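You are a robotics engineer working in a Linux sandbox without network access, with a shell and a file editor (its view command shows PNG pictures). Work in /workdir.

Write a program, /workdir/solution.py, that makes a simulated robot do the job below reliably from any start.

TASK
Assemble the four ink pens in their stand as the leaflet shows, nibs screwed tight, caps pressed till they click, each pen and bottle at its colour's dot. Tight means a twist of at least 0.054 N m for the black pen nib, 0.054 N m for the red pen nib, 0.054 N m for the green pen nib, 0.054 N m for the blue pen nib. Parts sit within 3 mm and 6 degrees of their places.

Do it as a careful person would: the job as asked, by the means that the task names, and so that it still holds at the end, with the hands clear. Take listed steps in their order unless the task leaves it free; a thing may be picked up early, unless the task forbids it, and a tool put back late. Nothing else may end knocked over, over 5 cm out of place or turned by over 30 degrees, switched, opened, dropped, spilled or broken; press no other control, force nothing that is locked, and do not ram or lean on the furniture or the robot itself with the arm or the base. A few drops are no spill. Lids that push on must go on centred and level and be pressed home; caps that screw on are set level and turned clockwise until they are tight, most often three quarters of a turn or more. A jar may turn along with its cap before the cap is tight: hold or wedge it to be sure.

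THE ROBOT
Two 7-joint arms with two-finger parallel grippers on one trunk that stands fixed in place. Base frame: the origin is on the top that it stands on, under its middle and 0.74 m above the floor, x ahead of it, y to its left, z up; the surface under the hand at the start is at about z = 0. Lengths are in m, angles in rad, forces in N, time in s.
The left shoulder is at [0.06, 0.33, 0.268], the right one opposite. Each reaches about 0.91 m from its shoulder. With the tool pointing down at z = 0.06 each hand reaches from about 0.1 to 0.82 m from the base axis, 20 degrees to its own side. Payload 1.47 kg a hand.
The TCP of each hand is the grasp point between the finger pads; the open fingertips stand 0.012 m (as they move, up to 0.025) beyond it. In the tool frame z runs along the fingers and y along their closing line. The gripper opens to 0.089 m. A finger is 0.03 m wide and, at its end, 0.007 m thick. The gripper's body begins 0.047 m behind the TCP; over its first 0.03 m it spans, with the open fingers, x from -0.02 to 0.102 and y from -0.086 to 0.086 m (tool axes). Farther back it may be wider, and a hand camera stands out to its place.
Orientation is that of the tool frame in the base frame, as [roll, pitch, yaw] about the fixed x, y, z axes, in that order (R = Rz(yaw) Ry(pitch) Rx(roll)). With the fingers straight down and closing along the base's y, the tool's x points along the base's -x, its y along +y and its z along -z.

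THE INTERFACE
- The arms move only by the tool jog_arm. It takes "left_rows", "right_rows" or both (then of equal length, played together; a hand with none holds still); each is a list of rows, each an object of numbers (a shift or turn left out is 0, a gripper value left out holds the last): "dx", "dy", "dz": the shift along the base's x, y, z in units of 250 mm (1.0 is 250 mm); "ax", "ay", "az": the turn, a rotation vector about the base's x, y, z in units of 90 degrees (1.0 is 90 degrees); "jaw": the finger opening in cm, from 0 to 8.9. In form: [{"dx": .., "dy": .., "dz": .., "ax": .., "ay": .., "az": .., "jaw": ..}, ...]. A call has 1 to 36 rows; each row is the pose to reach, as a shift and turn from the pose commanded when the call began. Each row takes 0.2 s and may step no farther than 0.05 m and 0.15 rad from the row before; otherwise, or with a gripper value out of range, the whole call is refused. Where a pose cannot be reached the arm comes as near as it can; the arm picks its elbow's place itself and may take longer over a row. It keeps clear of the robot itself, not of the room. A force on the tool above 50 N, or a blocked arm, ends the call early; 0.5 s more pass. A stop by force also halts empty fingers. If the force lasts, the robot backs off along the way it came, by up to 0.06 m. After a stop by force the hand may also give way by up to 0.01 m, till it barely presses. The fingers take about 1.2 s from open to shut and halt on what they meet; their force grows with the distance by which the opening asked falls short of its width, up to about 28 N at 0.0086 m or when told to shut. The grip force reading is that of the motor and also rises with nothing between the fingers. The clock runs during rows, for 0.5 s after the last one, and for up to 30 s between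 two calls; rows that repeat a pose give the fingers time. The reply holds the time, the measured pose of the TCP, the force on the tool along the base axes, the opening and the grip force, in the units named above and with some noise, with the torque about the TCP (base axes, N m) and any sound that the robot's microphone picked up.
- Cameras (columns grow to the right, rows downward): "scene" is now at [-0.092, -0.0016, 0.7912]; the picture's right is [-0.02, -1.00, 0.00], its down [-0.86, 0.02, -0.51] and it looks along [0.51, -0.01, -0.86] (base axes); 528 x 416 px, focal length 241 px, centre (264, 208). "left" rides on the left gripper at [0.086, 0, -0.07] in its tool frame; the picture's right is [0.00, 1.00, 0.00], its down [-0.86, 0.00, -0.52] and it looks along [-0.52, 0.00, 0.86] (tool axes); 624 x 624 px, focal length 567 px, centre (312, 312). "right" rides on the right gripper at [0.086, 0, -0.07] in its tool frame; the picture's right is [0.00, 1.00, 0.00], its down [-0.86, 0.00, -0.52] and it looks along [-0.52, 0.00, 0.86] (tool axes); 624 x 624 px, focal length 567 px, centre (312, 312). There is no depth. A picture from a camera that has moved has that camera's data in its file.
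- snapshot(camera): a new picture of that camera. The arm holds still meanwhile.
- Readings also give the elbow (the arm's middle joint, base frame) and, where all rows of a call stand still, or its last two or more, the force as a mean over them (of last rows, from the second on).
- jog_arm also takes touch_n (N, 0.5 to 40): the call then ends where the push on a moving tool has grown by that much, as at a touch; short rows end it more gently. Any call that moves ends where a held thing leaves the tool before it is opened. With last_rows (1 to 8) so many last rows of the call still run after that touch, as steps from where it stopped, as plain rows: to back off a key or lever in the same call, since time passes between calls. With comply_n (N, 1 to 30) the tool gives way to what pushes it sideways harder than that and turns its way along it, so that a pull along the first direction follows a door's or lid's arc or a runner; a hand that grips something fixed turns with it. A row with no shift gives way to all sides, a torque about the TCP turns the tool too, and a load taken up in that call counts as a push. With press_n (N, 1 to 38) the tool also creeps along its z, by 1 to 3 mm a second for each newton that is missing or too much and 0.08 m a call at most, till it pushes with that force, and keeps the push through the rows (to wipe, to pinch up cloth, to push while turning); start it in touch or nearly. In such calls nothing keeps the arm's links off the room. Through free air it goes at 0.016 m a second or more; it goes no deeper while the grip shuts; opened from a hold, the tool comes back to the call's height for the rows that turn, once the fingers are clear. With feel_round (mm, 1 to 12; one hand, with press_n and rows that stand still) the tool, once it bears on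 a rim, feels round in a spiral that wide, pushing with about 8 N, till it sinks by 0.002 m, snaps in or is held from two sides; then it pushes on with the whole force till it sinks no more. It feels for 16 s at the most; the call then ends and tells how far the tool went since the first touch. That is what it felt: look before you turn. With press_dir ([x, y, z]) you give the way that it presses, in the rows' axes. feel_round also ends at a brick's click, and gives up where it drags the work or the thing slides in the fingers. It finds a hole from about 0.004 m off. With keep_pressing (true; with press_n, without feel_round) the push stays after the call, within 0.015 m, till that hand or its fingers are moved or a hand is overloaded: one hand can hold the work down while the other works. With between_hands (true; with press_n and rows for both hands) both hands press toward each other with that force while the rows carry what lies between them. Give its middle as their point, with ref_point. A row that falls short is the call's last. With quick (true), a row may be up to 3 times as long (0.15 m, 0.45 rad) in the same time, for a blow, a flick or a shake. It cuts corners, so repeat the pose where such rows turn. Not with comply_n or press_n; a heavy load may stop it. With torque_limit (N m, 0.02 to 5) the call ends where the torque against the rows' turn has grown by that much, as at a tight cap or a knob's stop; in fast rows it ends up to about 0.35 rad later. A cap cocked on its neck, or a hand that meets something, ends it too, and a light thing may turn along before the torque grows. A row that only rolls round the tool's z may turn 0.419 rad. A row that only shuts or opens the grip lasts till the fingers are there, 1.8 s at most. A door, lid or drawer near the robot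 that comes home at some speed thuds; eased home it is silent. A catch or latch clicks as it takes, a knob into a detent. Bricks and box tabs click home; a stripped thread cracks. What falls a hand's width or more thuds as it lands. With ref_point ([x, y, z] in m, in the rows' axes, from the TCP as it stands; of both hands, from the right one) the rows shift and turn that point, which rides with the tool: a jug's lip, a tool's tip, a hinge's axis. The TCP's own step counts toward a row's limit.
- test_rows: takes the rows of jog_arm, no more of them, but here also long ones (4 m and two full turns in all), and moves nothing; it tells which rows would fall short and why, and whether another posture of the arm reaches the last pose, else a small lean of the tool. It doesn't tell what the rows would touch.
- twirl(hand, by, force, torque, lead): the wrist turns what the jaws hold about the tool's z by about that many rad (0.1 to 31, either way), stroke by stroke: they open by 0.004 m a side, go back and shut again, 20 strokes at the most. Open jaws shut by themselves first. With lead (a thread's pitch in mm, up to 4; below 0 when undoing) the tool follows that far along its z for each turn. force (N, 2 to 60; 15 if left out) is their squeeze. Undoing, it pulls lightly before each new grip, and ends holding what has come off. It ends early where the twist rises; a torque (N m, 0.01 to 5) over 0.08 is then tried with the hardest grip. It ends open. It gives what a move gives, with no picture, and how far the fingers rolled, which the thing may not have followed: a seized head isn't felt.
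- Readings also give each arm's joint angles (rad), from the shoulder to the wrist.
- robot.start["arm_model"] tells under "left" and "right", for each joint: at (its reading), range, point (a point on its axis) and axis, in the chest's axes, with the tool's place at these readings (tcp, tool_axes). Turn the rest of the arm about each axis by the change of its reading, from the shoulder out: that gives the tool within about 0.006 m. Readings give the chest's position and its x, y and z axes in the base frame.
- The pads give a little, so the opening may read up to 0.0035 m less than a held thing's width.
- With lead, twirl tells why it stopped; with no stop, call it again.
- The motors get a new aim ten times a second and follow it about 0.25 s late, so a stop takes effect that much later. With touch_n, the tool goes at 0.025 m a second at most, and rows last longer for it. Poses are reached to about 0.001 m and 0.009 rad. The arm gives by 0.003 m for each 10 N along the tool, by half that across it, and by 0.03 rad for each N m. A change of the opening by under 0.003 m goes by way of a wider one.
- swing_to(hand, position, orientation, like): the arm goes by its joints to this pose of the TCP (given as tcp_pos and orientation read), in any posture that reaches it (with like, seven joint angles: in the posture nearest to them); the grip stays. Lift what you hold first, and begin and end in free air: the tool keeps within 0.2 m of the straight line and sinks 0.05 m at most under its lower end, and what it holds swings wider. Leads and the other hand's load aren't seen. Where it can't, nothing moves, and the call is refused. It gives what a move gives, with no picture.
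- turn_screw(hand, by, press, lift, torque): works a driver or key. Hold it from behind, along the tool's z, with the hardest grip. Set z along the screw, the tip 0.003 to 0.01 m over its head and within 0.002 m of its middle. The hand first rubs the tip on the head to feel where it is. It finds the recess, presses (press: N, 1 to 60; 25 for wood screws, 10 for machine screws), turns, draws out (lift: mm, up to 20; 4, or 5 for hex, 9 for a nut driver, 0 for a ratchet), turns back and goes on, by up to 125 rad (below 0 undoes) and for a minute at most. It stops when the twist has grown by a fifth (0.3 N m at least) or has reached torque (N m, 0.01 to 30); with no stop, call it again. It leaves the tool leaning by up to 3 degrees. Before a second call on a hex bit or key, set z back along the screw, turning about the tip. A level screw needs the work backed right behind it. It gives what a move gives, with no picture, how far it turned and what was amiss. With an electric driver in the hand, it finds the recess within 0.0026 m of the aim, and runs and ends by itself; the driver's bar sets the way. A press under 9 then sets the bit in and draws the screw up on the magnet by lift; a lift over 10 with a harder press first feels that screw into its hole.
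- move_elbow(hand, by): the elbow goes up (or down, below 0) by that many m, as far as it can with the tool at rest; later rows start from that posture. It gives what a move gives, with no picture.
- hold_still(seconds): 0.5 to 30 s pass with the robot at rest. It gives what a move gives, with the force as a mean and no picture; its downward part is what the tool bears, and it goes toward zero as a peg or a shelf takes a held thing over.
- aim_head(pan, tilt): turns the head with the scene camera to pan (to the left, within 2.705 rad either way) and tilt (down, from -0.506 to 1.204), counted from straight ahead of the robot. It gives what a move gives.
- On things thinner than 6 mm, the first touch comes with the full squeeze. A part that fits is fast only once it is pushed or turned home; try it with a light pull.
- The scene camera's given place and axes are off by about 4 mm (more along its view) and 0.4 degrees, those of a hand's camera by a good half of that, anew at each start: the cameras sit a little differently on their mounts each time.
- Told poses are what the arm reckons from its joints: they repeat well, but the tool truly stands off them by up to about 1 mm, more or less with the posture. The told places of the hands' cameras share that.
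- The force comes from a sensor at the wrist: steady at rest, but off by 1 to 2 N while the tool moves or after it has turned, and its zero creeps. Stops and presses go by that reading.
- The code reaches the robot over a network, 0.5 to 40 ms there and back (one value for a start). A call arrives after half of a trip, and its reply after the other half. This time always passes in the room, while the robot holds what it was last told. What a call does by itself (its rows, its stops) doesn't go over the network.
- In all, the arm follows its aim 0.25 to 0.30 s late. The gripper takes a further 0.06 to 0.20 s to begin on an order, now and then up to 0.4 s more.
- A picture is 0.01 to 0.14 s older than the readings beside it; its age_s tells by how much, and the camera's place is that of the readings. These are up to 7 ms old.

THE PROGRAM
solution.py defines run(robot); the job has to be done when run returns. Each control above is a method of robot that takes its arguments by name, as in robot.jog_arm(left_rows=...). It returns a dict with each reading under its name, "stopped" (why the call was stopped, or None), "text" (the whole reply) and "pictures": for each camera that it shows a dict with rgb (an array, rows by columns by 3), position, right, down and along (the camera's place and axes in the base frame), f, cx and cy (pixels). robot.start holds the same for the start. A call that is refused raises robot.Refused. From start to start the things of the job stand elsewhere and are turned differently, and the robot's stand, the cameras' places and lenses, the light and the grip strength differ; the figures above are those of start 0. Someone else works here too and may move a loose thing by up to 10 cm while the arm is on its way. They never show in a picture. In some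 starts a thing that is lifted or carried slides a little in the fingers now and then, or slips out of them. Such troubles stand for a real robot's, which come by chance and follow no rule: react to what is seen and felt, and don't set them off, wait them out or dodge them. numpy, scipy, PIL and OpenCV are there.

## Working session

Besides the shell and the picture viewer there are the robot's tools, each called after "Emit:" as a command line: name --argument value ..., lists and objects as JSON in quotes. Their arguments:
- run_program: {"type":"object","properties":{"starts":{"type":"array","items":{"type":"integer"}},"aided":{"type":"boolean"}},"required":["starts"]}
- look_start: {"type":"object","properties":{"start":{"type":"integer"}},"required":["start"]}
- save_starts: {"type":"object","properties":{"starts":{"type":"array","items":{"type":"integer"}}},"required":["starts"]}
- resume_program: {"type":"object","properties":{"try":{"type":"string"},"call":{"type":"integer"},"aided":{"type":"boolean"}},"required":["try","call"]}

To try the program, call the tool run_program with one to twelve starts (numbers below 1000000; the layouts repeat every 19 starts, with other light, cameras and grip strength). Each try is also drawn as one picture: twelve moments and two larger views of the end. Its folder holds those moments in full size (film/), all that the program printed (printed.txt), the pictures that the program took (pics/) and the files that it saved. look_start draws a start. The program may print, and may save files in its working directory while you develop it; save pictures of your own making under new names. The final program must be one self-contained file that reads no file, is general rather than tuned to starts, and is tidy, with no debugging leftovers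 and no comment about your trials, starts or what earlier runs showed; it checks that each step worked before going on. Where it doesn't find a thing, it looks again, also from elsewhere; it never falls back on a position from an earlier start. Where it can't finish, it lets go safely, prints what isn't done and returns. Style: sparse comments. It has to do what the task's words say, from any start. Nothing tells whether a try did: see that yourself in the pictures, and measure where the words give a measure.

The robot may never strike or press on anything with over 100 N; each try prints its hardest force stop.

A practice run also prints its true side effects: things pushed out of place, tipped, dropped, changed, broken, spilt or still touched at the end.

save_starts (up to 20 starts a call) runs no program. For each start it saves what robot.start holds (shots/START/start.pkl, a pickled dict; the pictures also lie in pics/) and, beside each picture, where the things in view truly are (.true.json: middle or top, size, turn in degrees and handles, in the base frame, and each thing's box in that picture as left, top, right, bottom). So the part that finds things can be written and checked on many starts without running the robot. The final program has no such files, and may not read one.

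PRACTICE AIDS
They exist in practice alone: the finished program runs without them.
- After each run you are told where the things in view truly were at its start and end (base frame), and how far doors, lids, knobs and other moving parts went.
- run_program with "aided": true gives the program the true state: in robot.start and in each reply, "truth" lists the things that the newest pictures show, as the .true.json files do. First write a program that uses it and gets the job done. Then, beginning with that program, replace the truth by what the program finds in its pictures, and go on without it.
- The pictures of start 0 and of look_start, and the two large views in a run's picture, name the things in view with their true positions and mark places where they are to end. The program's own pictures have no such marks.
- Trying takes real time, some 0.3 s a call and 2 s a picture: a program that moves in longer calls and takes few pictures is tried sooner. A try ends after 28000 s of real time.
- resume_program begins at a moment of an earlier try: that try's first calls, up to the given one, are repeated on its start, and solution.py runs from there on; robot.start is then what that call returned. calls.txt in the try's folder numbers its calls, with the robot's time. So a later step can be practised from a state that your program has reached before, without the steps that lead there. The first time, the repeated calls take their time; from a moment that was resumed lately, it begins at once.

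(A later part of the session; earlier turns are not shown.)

```bash
cd /workdir && wc -l dev/src/*.py && cat dev/build.sh && cat dev/src/00_head.py dev/src/10_shapes.py
```

```text
  115 dev/src/00_head.py
  156 dev/src/10_shapes.py
  176 dev/src/20_picture.py
   85 dev/src/30_find.py
  176 dev/src/35_parts.py
  209 dev/src/40_arm.py
  190 dev/src/50_plan.py
  205 dev/src/55_scene.py
  150 dev/src/60_hands.py
  439 dev/src/70_job.py
 1901 total
#!/bin/bash
# build.sh [extra files...] : concatenates src and extras into solution.py
cd /workdir; cat dev/src/[0-9]*.py "$@" > solution.py; python3 -m py_compile solution.py && rm -rf __pycache__
"""Assemble four ink pens and stow two bottles in their stand, in the leaflet's order."""
import contextlib
import itertools
from dataclasses import dataclass, replace

import cv2
import numpy as np
from scipy.ndimage import gaussian_filter1d, maximum_filter1d
from scipy.spatial import cKDTree
from scipy.spatial.transform import Rotation

MM = 0.001
PI = np.pi
UP = np.array([0.0, 0.0, 1.0])
DOWN = np.diag([-1.0, 1.0, -1.0])
INKS = ("black", "red", "green", "blue")
FILLINGS = ("sepia", "white")

STAND_TOP = 28 * MM
PEN_HOLES = np.array([78, 26, -26, -78]) * MM
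WELLS = np.array([136, -136]) * MM
DOT_ROW = -30 * MM
RACK_TOP = 26 * MM
RACK_FLOOR = 6 * MM
BOARD_TOP = 12 * MM
HOLDER_TOPS = {"rack": RACK_TOP, "board": BOARD_TOP}
HOLDER_HALF = np.array([50, 100]) * MM
HOLDER_GRID = np.array([(x, y, 0) for x in (-26, 26) for y in (-78, -26, 26, 78)]) * MM

PAD_HALF = 15.5 * MM
PAD_MIDDLE = np.array([0.0, 0.0, 0.015])
CAMERA_AT = np.array([0.0857, 0.0, -0.0703])
CAMERA_LEAN = 0.5436
HEAD_POST = np.array([-0.1, 0.0, 0.0])


# ---------------------------------------------------------------- geometry

def unit(v):
    return v / np.maximum(np.linalg.norm(v, axis=-1, keepdims=True), 1e-12)


def norm(v):
    return float(np.linalg.norm(v))


def turn(vector):
    return cv2.Rodrigues(np.asarray(vector, float))[0]


def turn_vector(matrix):
    return Rotation.from_matrix(matrix).as_rotvec()


def yawed(angle):
    return turn(UP * angle)


def heading(angle):
    return np.array([np.cos(angle), np.sin(angle), 0.0])


def bearing(v):
    return float(np.arctan2(v[1], v[0]))


def wrap(angle, period=2 * PI):
    return (angle + period / 2) % period - period / 2


def swing(a, b):
    """The shortest rotation vector that takes direction a to direction b."""
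    axis = np.cross(a, b)
    return unit(axis) * np.arctan2(norm(axis), a @ b)


def circle(radius, z=0.0, count=48):
    angles = np.arange(count) * 2 * PI / count
    return np.stack([radius * np.cos(angles), radius * np.sin(angles), np.full(count, z)], 1)


@dataclass(frozen=True, eq=False)
class Pose:
    p: np.ndarray
    R: np.ndarray

    def __matmul__(self, other):
        return Pose(self.p + self.R @ other.p, self.R @ other.R)

    def __call__(self, points):
        return np.asarray(points, float) @ self.R.T + self.p

    def inverse(self):
        return Pose(-self.R.T @ self.p, self.R.T)

    def shifted(self, by):
        return Pose(self.p + by, self.R)

    def turned(self, vector, about):
        R = turn(vector)
        return Pose(about + R @ (self.p - about), R @ self.R)

    @property
    def axis(self):
        return self.R[:, 2]

    @property
    def yaw(self):
        return bearing(self.R[:, 0])


def level(x, y, z, yaw=0.0):
    return Pose(np.array([x, y, z], float), yawed(yaw))


# ---------------------------------------------------------------- shapes

class Shape:
    """A part as a stack of convex pieces: (paint, [(height, radius), ...], corners), in mm."""

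    def __init__(self, width, *pieces):
        self.width = width * MM
        self.paints = [paint for paint, _, _ in pieces]
        self.corners = [np.vstack([circle(r * MM, z * MM, n) for z, r in rings]) for _, rings, n in pieces]
        self.spans = [(rings[0][0] * MM, rings[-1][0] * MM) for _, rings, _ in pieces]
        self.profile = np.array([ring for _, rings, _ in pieces if len(rings) > 1 for ring in rings]) * MM
        self.length, self.radius = self.profile.max(0)
        self.patches = {paint: np.array(rings) * MM for paint, rings, _ in pieces if rings[-1][0] - rings[0][0] > 4}

    def hulls(self, picture, pose):
        """Each piece's paint and outline (on the part and in the picture), the nearest first."""
        eye = pose.inverse()(picture.pose.p)[2]
        order = np.argsort([max(low - eye, eye - high) for low, high in self.spans])
        found = []
        for i in order:
            pixels = picture.project(pose(self.corners[i]))
            ring = cv2.convexHull(pixels.astype(np.float32), returnPoints=False)[:, 0]
            found.append((self.paints[i], self.corners[i][ring], pixels[ring]))
        return found

    def edges(self, picture, pose):
        """Points of the part on its visible edges, with their outward normals in the picture."""
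        points, normals, nearer = [], [], []
        for _, corners, pixels in self.hulls(picture, pose):
            sides = np.roll(pixels, -1, 0) - pixels
            lengths = np.linalg.norm(sides, axis=1)
            outward = unit(sides)[:, ::-1] * [1, -1]
            ends = np.cumsum(lengths)
            count = int(np.clip(ends[-1] / 4, 6, 90))
            along = (np.arange(count) + 0.5) * ends[-1] / count
            side = np.searchsorted(ends, along)
            share = (1 - (ends[side] - along) / np.maximum(lengths[side], 1e-9))[:, None]
            spots = corners[side] * (1 - share) + np.roll(corners, -1, 0)[side] * share
            at = picture.project(pose(spots))
            shown = np.ones(count, bool)
            for other, out in nearer:
                shown &= ((at[:, None] - other) * out).sum(-1).max(1) > 0.4
            nearer.append((pixels, outward))
            points.append(spots[shown])
            normals.append(outward[side][shown])
        return np.vstack(points), np.vstack(normals)


class FlatShape:
    """Edges drawn on a plane, given as closed polygons."""

    def __init__(self, polygons, spacing):
        points, tangents = [], []
        for polygon in polygons:
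            for a, b in zip(polygon, np.roll(polygon, -1, 0)):
                count = int(np.clip(round(norm(b - a) / spacing), 1, 24))
                for share in np.arange(1, count + 1) / (count + 1):
                    points.append(a + share * (b - a))
                    tangents.append(unit(b - a))
        self.points, self.tangents = np.array(points), np.array(tangents)

    def edges(self, picture, pose):
        step = picture.project(pose(self.points + 1e-4 * self.tangents)) - picture.project(pose(self.points))
        return self.points, unit(step)[:, ::-1] * [1, -1]


def rectangle(x0, x1, y0, y1):
    return np.array([[x0, y0, 0], [x1, y0, 0], [x1, y1, 0], [x0, y1, 0]], float)


SHAPES = {
    "barrel": Shape(17, ("ink", [(0, 8.1), (2, 9.81), (80, 9.81)], 6), ("ink", [(80.01, 9.81)], 6),
                    ("metal", [(80.02, 5.4), (84, 5.4)], 32), ("bore", [(84.01, 4.65)], 32)),
    "cartridge": Shape(8.5, ("ink", [(0, 2.7), (3.7, 4.35), (64, 4.35)], 24),
                       ("white", [(64, 4.35), (74.2, 4.35), (76, 3.3)], 24), ("white", [(76.01, 3.3)], 24)),
    "nib": Shape(15, ("ink", [(0, 7.45), (21.8, 7.45), (32, 3.5)], 32), ("metal", [(32, 3.5), (37, 1.6)], 16),
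                 ("metal", [(37.01, 1.6)], 16), ("tip", [(37.02, 0.5), (41.7, 0.5)], 8)),
    "cap": Shape(19.6, ("ink", [(0, 9.8), (1.5, 9.8)], 32), ("metal", [(1.5, 9.9), (6.5, 9.9)], 32),
                 ("ink", [(6.5, 9.8), (47, 9.8), (48, 9.2)], 32)),
    "bottle": Shape(34, ("ink", [(0, 15), (2, 17), (42, 17), (50, 10)], 40),
                    ("black", [(50, 11), (63, 11), (64, 10.4)], 32)),
}

STAND_OUTLINE = rectangle(-42, 30, -168, 168) * MM
STAND_HOLES = ([circle(10.39 * MM, 0, 6) + [0, y, 0] for y in PEN_HOLES]
               + [circle(17.85 * MM, 0, 32) + [0, y, 0] for y in WELLS])
STAND_DOTS = [circle(8.0 * MM, 0.45 * MM, 20) + [DOT_ROW, y, 0] for y in PEN_HOLES]
STAND_MARKS = [circle(11 * MM, 0, 12), circle(9 * MM, 0, 12) + [DOT_ROW, 0, 0],
               circle(9 * MM, -42 * MM, 12)[:, ::-1] - UP * STAND_TOP / 2]
STAND = FlatShape([STAND_OUTLINE] + STAND_HOLES + STAND_DOTS, 3.4 * MM)
HOLDER_OUTLINE = rectangle(-HOLDER_HALF[0], HOLDER_HALF[0], -HOLDER_HALF[1], HOLDER_HALF[1])
HOLDER = FlatShape([HOLDER_OUTLINE], 5 * MM)
LEAFLET_PRINT = np.array([(139 * s, y, 265 * s) for s in np.linspace(0.07, 1, 8) for y in range(-210, 211, 30)]) * MM
OUTLINES = {"stand": STAND_OUTLINE, "rack": HOLDER_OUTLINE, "board": HOLDER_OUTLINE}


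@dataclass(frozen=True, eq=False)
class Part:
    """A part whose pose has its origin at the foot and its z along the part."""
    kind: str
    colour: str
    pose: Pose

    @property
    def shape(self):
        return SHAPES[self.kind]

    @property
    def key(self):
        return self.kind, self.colour

    @property
    def upright(self):
        return self.pose.axis[2] > 0.95

    @property
    def middle(self):
        return self.at(self.shape.length / 2)

    @property
    def top(self):
        return max(float(self.pose(corners)[:, 2].max()) for corners in self.shape.corners)

    def at(self, height):
        return self.pose.p + self.pose.axis * height

    def placed(self, pose):
        return replace(self, pose=pose)


def fingertip(opening):
    """How far the fingertips stand beyond the TCP."""
    return float(np.interp(opening / MM, [0, 12, 25, 40, 60, 75, 89], [23.7, 24.5, 24.5, 23.5, 20.5, 17, 12])) * MM


def finger_boxes(opening):
    """Boxes round both fingers and their links, as (low, high) corners in the tool's frame."""
    half, tip = opening / 2 / MM, fingertip(opening) / MM
    one = [((-15.7, half, tip - 41), (15.7, half + 7, tip)),
           ((-9, half + 7, tip - 41), (9, half + 14, tip - 5)),
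           ((-15, half + 2, -48), (15, half + 19, tip - 39)),
           ((-8, half + 19, -48), (8, half + 34, tip - 47)),
           ((-8, half + 34, -80), (8, min(half + 50, 86), tip - 57))]
    other = [((a[0], -b[1], a[2]), (b[0], -a[1], b[2])) for a, b in one]
    return np.array(one + other) * MM


BODY_BOXES = np.array([((-27, -51, -85), (27, 51, -46)), ((-38, -51, -170), (38, 51, -85)),
                       ((68, -16, -99), (104, 16, -63)), ((30, -8, -126), (80, 8, -84)),
                       ((-57, -19, -120), (-28, 19, -77))]) * MM


def box_corners(box):
    return np.array(list(itertools.product(*np.transpose(box))))
```

```bash
cd /workdir && cat dev/src/40_arm.py dev/src/50_plan.py
```

```text
# ---------------------------------------------------------------- arms

class Trouble(Exception):
    """A step went wrong; the job looks again and retries."""


class Missing(Trouble):
    """A whole search did not bring a part to light."""


class Link:
    """The robot's controls together with its newest readings."""

    def __init__(self, robot):
        self.robot = robot
        self.readings = dict(robot.start)
        self.clicks = 0

    def call(self, control, **arguments):
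        try:
            reply = getattr(self.robot, control)(**arguments)
        except self.robot.Refused as refusal:
            raise Trouble(f"{control} was refused: {refusal}") from refusal
        self.readings.update(reply)
        self.clicks += any(line.startswith("heard") and ("snap" in line or "click" in line)
                           for line in reply.get("text", "").splitlines())
        return reply


class Chain:
    """An arm's kinematics."""

    def __init__(self, model, chest):
        self.at = np.array(model["at"])
        self.limits = np.array(model["range"])
        self.points = chest(model["point"])
        self.axes = unit(np.array(model["axis"]) @ chest.R.T)
        axes = Rotation.from_matrix(np.transpose(model["tool_axes"])).as_matrix()
        self.tool = chest @ Pose(np.array(model["tcp"]), axes)
        self.shoulder = self.points[0]

    def forward(self, joints):
        R, p = np.eye(3), np.zeros(3)
        points, axes = [], []
        for point, axis, angle in zip(self.points, self.axes, joints - self.at):
            points.append(R @ point + p)
            axes.append(R @ axis)
            R = R @ turn(axis * angle)
            p = points[-1] - R @ point
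        return Pose(p, R) @ self.tool, np.array(points), np.array(axes)

    def solve(self, goal, joints):
        """Joint angles near the given ones, leaning to a raised elbow; None if the goal is out of reach."""
        for round_ in range(12):
            tool, points, axes = self.forward(joints)
            error = np.r_[goal.p - tool.p, 0.3 * cv2.Rodrigues(goal.R @ tool.R.T)[0][:, 0]]
            if round_ and norm(error) < 1.5 * MM:
                return joints
            slopes = np.vstack([np.cross(axes, tool.p - points).T, 0.3 * axes.T])
            drift = np.zeros(7)
            drift[2] = -np.clip(0.5 * joints[2], -0.2, 0.2) if round_ == 0 else 0
            step = drift + slopes.T @ np.linalg.solve(slopes @ slopes.T + 2e-4 * np.eye(6), error - slopes @ drift)
            joints = joints + step / max(1, norm(step) / 0.5)
        return None

    def posture(self, goal):
        """The natural joint angles for a pose, elbow up; None if it has none within the limits."""
        yaw, lean = yaw_and_lean(goal)
        wrist = goal.p - 0.25 * goal.axis
        azimuth = bearing(wrist - self.shoulder)
        senses = np.sign(self.axes[:, 2])
        joints = np.array([senses[0] * azimuth, -0.3, 0, 2.5, 0, 0.85, senses[6] * wrap(yaw - azimuth - PI)])
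        for share in np.linspace(0, 1, int(norm(lean) / 0.4) + 1)[::-1]:
            solved = self.solve(goal.turned(-share * lean, wrist), joints)
            joints = joints if solved is None else solved
        joints[6] = wrap(joints[6])
        return joints if solved is not None and self.room(joints).min() > 0.04 else None

    def room(self, joints):
        """Each joint's distance from its nearer limit."""
        return np.minimum(joints - self.limits[:, 0], self.limits[:, 1] - joints)


def tool_pose(position, yaw, lean=(0, 0, 0)):
    """The tool pointing down with its camera facing along yaw, then leant by a level rotation vector."""
    return Pose(np.asarray(position, float), turn(lean) @ yawed(yaw) @ DOWN)


def yaw_and_lean(pose):
    lean = swing(-UP, pose.axis)
    return bearing(-(turn(-lean) @ pose.R)[:, 0]), lean


def view_pose(target, yaw, slant, distance):
    """The tool's pose at which its camera faces the target, at this slant from the vertical."""
    tool = tool_pose(np.zeros(3), yaw, np.cross(heading(yaw), UP) * (slant - CAMERA_LEAN))
    sight = heading(yaw) * np.sin(slant) - UP * np.cos(slant)
    return tool.shifted(target - sight * distance - tool(CAMERA_AT))


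def straight(start, goal, step=0.04, angle=0.13):
    """Poses along a straight move. The last step is short, as the arm lands truest after a short one."""
    shift, rotation = goal.p - start.p, turn_vector(goal.R @ start.R.T)
    count = max(1, int(np.ceil(max(norm(shift) / step, norm(rotation) / angle) - 1e-6)))
    shares = list(np.arange(1, count + 1) / count)
    last = 1 / max(norm(shift) / (3 * MM), norm(rotation) / 0.03, 1e-6)
    if last < 0.55 / count:
        shares.insert(-1, 1 - last)
    return [Pose(start.p + s * shift, turn(s * rotation) @ start.R) for s in shares]


class Arm:
    """One arm. Its poses are in the frame that both arms share after calibration."""

    def __init__(self, link, side):
        self.link, self.side = link, side
        self.sense = 1 if side == "left" else -1
        chest = Pose(np.array(link.readings["chest position"]), np.array(link.readings["chest axes"]).T)
        self.chain = Chain(link.readings["arm_model"][side], chest)
        self.mount = Pose(np.zeros(3), np.eye(3))
        self.offset = np.zeros(3)
        self.white = np.ones(3)
        self.calibrated = False
        self.commanded, self.arrivals = self.told, 1
        self.held = None
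        self.parked = False

    def read(self, name):
        return np.array(self.link.readings[f"{self.side}_{name}"], float)

    @property
    def told(self):
        return Pose(self.read("tcp_pos"), Rotation.from_euler("xyz", self.read("orientation")).as_matrix())

    @property
    def pose(self):
        return self.told.shifted(self.offset)

    @property
    def aim(self):
        return self.commanded.shifted(self.offset)

    @property
    def joints(self):
        return self.read("joint angles")

    @property
    def opening(self):
        return float(self.read("opening"))

    @property
    def holds(self):
        return self.opening > 0.5 * self.held.shape.width

    def rows(self, poses, jaw=None):
        rows = []
        for pose in poses:
            values = np.r_[(pose.p - self.aim.p) / 0.25, turn_vector(pose.R @ self.aim.R.T) / (PI / 2)]
            rows.append(dict(zip(("dx", "dy", "dz", "ax", "ay", "az"), values.tolist())))
            if jaw is not None:
                rows[-1]["jaw"] = round(float(jaw) * 100, 3)
        return {f"{self.side}_rows": rows}

    def follow(self, poses, jaw=None, **options):
        """Plays the poses as rows and keeps track of the pose that is then commanded."""
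        for first in range(0, len(poses), 36):
            batch = poses[first:first + 36]
            way = [self.aim] + batch
            reply = self.link.call("jog_arm", **self.rows(batch, jaw), **options)
            if "press_n" in options or "comply_n" in options:
                self.forget_aim()
            elif reply["stopped"]:
                self.commanded = self.nearest_on(way).shifted(-self.offset)
            else:
                self.commanded = batch[-1].shifted(-self.offset)
            self.refine_aim(moved=norm(way[0].p - way[-1].p) > 2 * MM and not options)
            if reply["stopped"]:
                break
        return reply

    def nearest_on(self, way):
        fine = [pose for a, b in zip(way, way[1:]) for pose in straight(a, b, 0.4 * MM, 0.004)]
        here = self.pose
        return min(fine, key=lambda pose: norm(pose.p - here.p) + 0.05 * norm(pose.R - here.R))

    def forget_aim(self):
        self.commanded, self.arrivals = self.told, 1

    def refine_aim(self, moved):
        shift, rotation = self.told.p - self.commanded.p, turn_vector(self.told.R @ self.commanded.R.T)
        if norm(self.read("ft_force")) > 3.5:
            return
        if norm(shift) > 3 * MM or norm(rotation) > 0.03:
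            self.forget_aim()
        elif moved:
            self.arrivals += 1
            gain = max(1 / self.arrivals, 0.1)
            self.commanded = Pose(self.commanded.p + gain * shift, turn(gain * rotation) @ self.commanded.R)

    def move(self, goal, step=0.04, **options):
        return self.follow(straight(self.aim, goal, step), **options)

    def set_jaw(self, opening):
        return self.follow([self.aim], jaw=opening)

    def look(self):
        return Picture(self.link.call("snapshot", camera=self.side)["pictures"][self.side], self)


# ---------------------------------------------------------------- keeping clear

SAFE_HEIGHT = 0.105
TIP_GAP = 1.5 * MM
JAW_MARGIN = 10 * MM
WIDE_OPEN = 0.089
GRIPS = {"barrel": (56, 64), "cartridge": (59,), "nib": (7, 10.5, 14), "cap": (20, 27), "bottle": (26, 31)}
PINCHES = [(0, aside * MM) for aside in (0, 7, -7, 13, -13)] + [(tilt, 0) for tilt in (0.35, -0.35, 0.7, -0.7)]


def block_points(outline, top, spacing=5 * MM):
    (x0, y0, _), (x1, y1, _) = outline.min(0), outline.max(0)
    xs, ys = (np.linspace(a, b, int((b - a) / spacing) + 2) for a, b in ((x0, x1), (y0, y1)))
    return np.array([(x, y, -depth) for x in xs for y in ys
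                     for depth in (np.arange(0, top, spacing) if x in (x0, x1) or y in (y0, y1) else [0])])


def skin_points(shape):
    heights = np.linspace(0, shape.length, int(shape.length / (5 * MM)) + 2)
    return np.vstack([circle(np.interp(z, *shape.profile.T), z, 12) for z in heights])


SKINS = {kind: skin_points(shape) for kind, shape in SHAPES.items()}
SKINS["stand"] = np.vstack([block_points(STAND_OUTLINE, STAND_TOP)]
                           + [block_points(rectangle(-18, 6, y, y + 22) * MM, MM) - UP * 0.02 for y in (-190, 168)])
SKINS["rack"] = block_points(HOLDER_OUTLINE, RACK_TOP)
SKINS["board"] = np.vstack([block_points(HOLDER_OUTLINE, BOARD_TOP)]
                           + [circle(r * MM, z * MM, 8) + peg for peg in HOLDER_GRID for r, z in ((6, 5), (6, 10), (2, 10))])
SKINS["leaflet"] = np.array([(x, y, z) for y in np.linspace(-0.21, 0.21, 29) for share in np.linspace(0, 1, 20)
                             for x, z in ((0.139 * share, 0.265 * share), (0.193 - 0.1 * share, 0.18 * share))])


def box_gap(points, boxes):
    """The least distance from the points to the boxes."""
    if not len(points):
        return np.inf
    beyond = np.maximum(boxes[:, None, 0] - points, points - boxes[:, None, 1])
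    return float((np.linalg.norm(np.maximum(beyond, 0), axis=-1) + np.minimum(beyond.max(-1), 0)).min())


def clearance(tool, boxes, obstacles, within=0.03):
    """How far boxes that ride with the tool stay from the obstacles, up to `within`."""
    local = tool.inverse()(obstacles)
    near = ((local > boxes[:, 0].min(0) - within) & (local < boxes[:, 1].max(0) + within)).all(1)
    return min(within, box_gap(local[near], boxes))


def lowest(tool, boxes):
    return float(tool.p[2] + np.minimum(boxes[:, 0] * tool.R[2], boxes[:, 1] * tool.R[2]).sum(1).min())


def link_balls(chain, joints):
    """Centres of balls that cover the wrist and the forearm."""
    tool, points, _ = chain.forward(joints)
    bend = tool.p - tool.axis * ((tool.p - points[5]) @ tool.axis)
    corners = [points[6], bend, points[5], points[3]]
    return np.vstack([np.linspace(a, b, n) for a, b, n in zip(corners, corners[1:], (3, 3, 8))])


def link_clearance(chain, joints, obstacles, radius=0.06):
    balls = link_balls(chain, joints)
    near = obstacles[obstacles[:, 2] > balls[:, 2].min() - radius - 0.04]
    apart = np.linalg.norm(balls[:, None] - near, axis=-1).min() if len(near) else np.inf
    return min(apart, balls[:, 2].min()) - radius


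def sweep(arm, start, goal, laps):
    """Poses from start to goal, curving round the shoulder; laps adds whole turns of the wrist."""
    shoulder = arm.chain.shoulder * [1, 1, 0]
    ends = []
    for pose in (start, goal):
        yaw, lean = yaw_and_lean(pose)
        ends.append(np.r_[norm((pose.p - shoulder)[:2]), bearing(pose.p - shoulder), pose.p[2], yaw, lean])
    change = ends[1] - ends[0]
    change[3] = wrap(change[3]) + 2 * PI * laps
    length = norm([change[0], change[1] * max(ends[0][0], ends[1][0]), change[2]])
    count = max(1, int(np.ceil(max(length / (0.022 if arm.held else 0.04), (abs(change[3]) + norm(change[4:])) / 0.14))))
    steps = ends[0] + np.outer(np.arange(1, count + 1) / count, change)
    return [tool_pose(shoulder + s[0] * heading(s[1]) + s[2] * UP, s[3], s[4:]) for s in steps]


def postures(chain, joints, poses):
    """The joint angles at each of the poses in turn, or None."""
    found = []
    for pose in poses:
        joints = chain.solve(pose, joints)
        if joints is None:
            return None
        found.append(joints)
    return np.array(found)


def strain(chain, joints):
    """A cost for postures near the joints' limits."""
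    return float((ramp(chain.room(joints), np.array([0.5, 0.4, 0.5, 0.25, 0.5, 0.4, 1.0]), -0.1) ** 2).sum())


def hand_boxes(jaw, held=None):
    boxes = [finger_boxes(jaw), BODY_BOXES]
    if held:
        skin = held.pose(SKINS[held.kind])
        boxes.append([[skin.min(0), skin.max(0)]])
    return np.vstack(boxes)


def arm_skin(arm):
    ball = 0.06 * unit(np.array([v for v in itertools.product((-1.0, 0, 1), repeat=3) if any(v)]))
    corners = np.vstack([box_corners(box) for box in hand_boxes(arm.opening, arm.held)])
    return np.vstack([(link_balls(arm.chain, arm.joints)[:, None] + ball).reshape(-1, 3),
                      (arm.pose(corners)[:, None] + 0.3 * ball[::2]).reshape(-1, 3)])


def route(arm, goal, obstacles, jaw):
    """Poses that go up, across above all loose things, and down to the goal; None if there is no way."""
    start, chain = arm.aim, arm.chain
    boxes = hand_boxes(jaw, arm.held)
    least = np.minimum(chain.room(arm.joints) - 0.05, 0.02)
    ways = []
    for laps in sorted((-1, 0, 1), key=lambda n: len(sweep(arm, start, goal, n)))[:2]:
        flat = [start] + sweep(arm, start, goal, laps)
        bottoms = [lowest(pose, boxes) for pose in flat]
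        for height in np.arange(SAFE_HEIGHT, 0.4, 0.015):
            over = [pose.shifted(UP * max(0, height - bottom)) for pose, bottom in zip(flat, bottoms)]
            if any(clearance(pose, boxes, obstacles) < 0.016 for pose in over):
                continue
            angles = postures(chain, arm.joints, over + [goal])
            if angles is None or (chain.room(angles[-1]) < [0.01] * 6 + [-0.2]).any():
                break
            if (chain.room(angles)[:, :6] < least[:6]).any():
                continue
            if min(link_clearance(chain, joints, obstacles) for joints in angles[1:]) > 0.005:
                rising = straight(start, over[0]) if height > bottoms[0] + MM else []
                sinking = (over[-1:] + straight(over[-1], goal) if height > bottoms[-1] + 4 * MM
                           else straight(over[-2], goal))
                poses = rising + over[1:-1] + sinking
                ways.append((strain(chain, angles[-1]) + 0.01 * len(poses), poses))
                break
    return min(ways, key=lambda way: way[0])[1] if ways else None


def standing_grasps(part):
    """Grasps with their costs. A tilted hand, held back a little, gets at parts close to the arm's own base."""
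    tip = fingertip(part.shape.width)
    yaws = part.pose.yaw + np.radians(np.arange(0, 360, 60 if part.kind == "barrel" else 15))
    slants = [(0, 0)] + list(itertools.product((0.25, -0.25, 0.5, -0.5, 0.75, -0.75, 1, -1), (0, 7 * MM)))
    for yaw, (tilt, back), (rank, height) in itertools.product(yaws, slants, enumerate(GRIPS[part.kind])):
        tool = tool_pose(part.at(height * MM + tip), yaw)
        tool = tool.turned(tool.R[:, 1] * tilt, part.at((height + 8) * MM))
        yield 0.4 * rank + 3 * abs(tilt) + 100 * back, tool.shifted(-back * unit(tool.axis * [1, 1, 0]))


def pinch(point, yaw, tilt, width, floor, aside=0.0):
    """The tool with the lowest part of its pads round this point, as deep as the floor allows."""
    tool = tool_pose(np.zeros(3), yaw, np.cross(UP, heading(yaw)) * tilt)
    depth = min(point[2] - floor(point)[0] - TIP_GAP, 9 * MM)
    return tool.shifted(point - depth * UP - tool([aside - np.sign(tilt) * PAD_HALF, 0, fingertip(width)]))


def lying_grasps(part, floor):
    """The hand leans over the part's top end, so that it need not turn quite level to hold the part upright."""
    start, way, slope = GRIPS[part.kind][-1] * MM, bearing(part.pose.axis), np.arcsin(part.pose.axis[2])
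    depth = min(part.at(start + 6 * MM)[2] - floor(part.at(start + 6 * MM))[0] - TIP_GAP, 9 * MM)
    for camera, lean in itertools.product((1, -1), np.radians([10, 20, 30, 40, 50, 60])):
        angle = lean + slope
        if 0.02 < angle < 1.2 and depth > MM:
            point = part.at(start + min(depth / np.tan(angle), 2 * PAD_HALF * np.cos(angle) - 9 * MM))
            yield abs(angle - 0.5), pinch(point, way + PI * (camera < 0), camera * lean, part.shape.width, floor)


def any_grasps(part, floor):
    """Grasps that are good enough to move the part elsewhere, however it lies."""
    stout = part.shape.profile[part.shape.profile[:, 1] > 0.95 * part.shape.radius, 0]
    step = 180 if abs(part.pose.axis[2]) < 0.95 else 15
    yaws = bearing(part.pose.axis) + np.radians(np.arange(0, 360, step))
    for height, yaw, (tilt, aside) in itertools.product(np.linspace(stout[0] + 6 * MM, stout[-1] - 6 * MM, 5), yaws, PINCHES):
        point = part.at(height)
        if part.top - point[2] < 0.045 and point[2] > floor(point)[0] + 3 * MM:
            cost = 20 * abs(height - stout.mean()) + 2 * abs(tilt) + 40 * abs(aside)
            yield cost, pinch(point, yaw, tilt, part.shape.width, floor, aside)


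def gripped(part, tool, opening=0.0):
    """The part in the tool's frame once the fingers have centred it; the opening tells flats from corners."""
    pose = tool.inverse() @ part.pose
    waist = pose.p + pose.axis * ((PAD_MIDDLE - pose.p) @ pose.axis)
    pose = pose.turned(swing(pose.axis, unit(pose.axis * [1, 0, 1])), waist).shifted(waist * [0, -1, 0])
    across = turn(pose.axis * PI / 6 * (opening > part.shape.width + 1.5 * MM))[:, 1]
    return part.placed(Pose(pose.p, np.column_stack([np.cross(across, pose.axis), across, pose.axis])))
```

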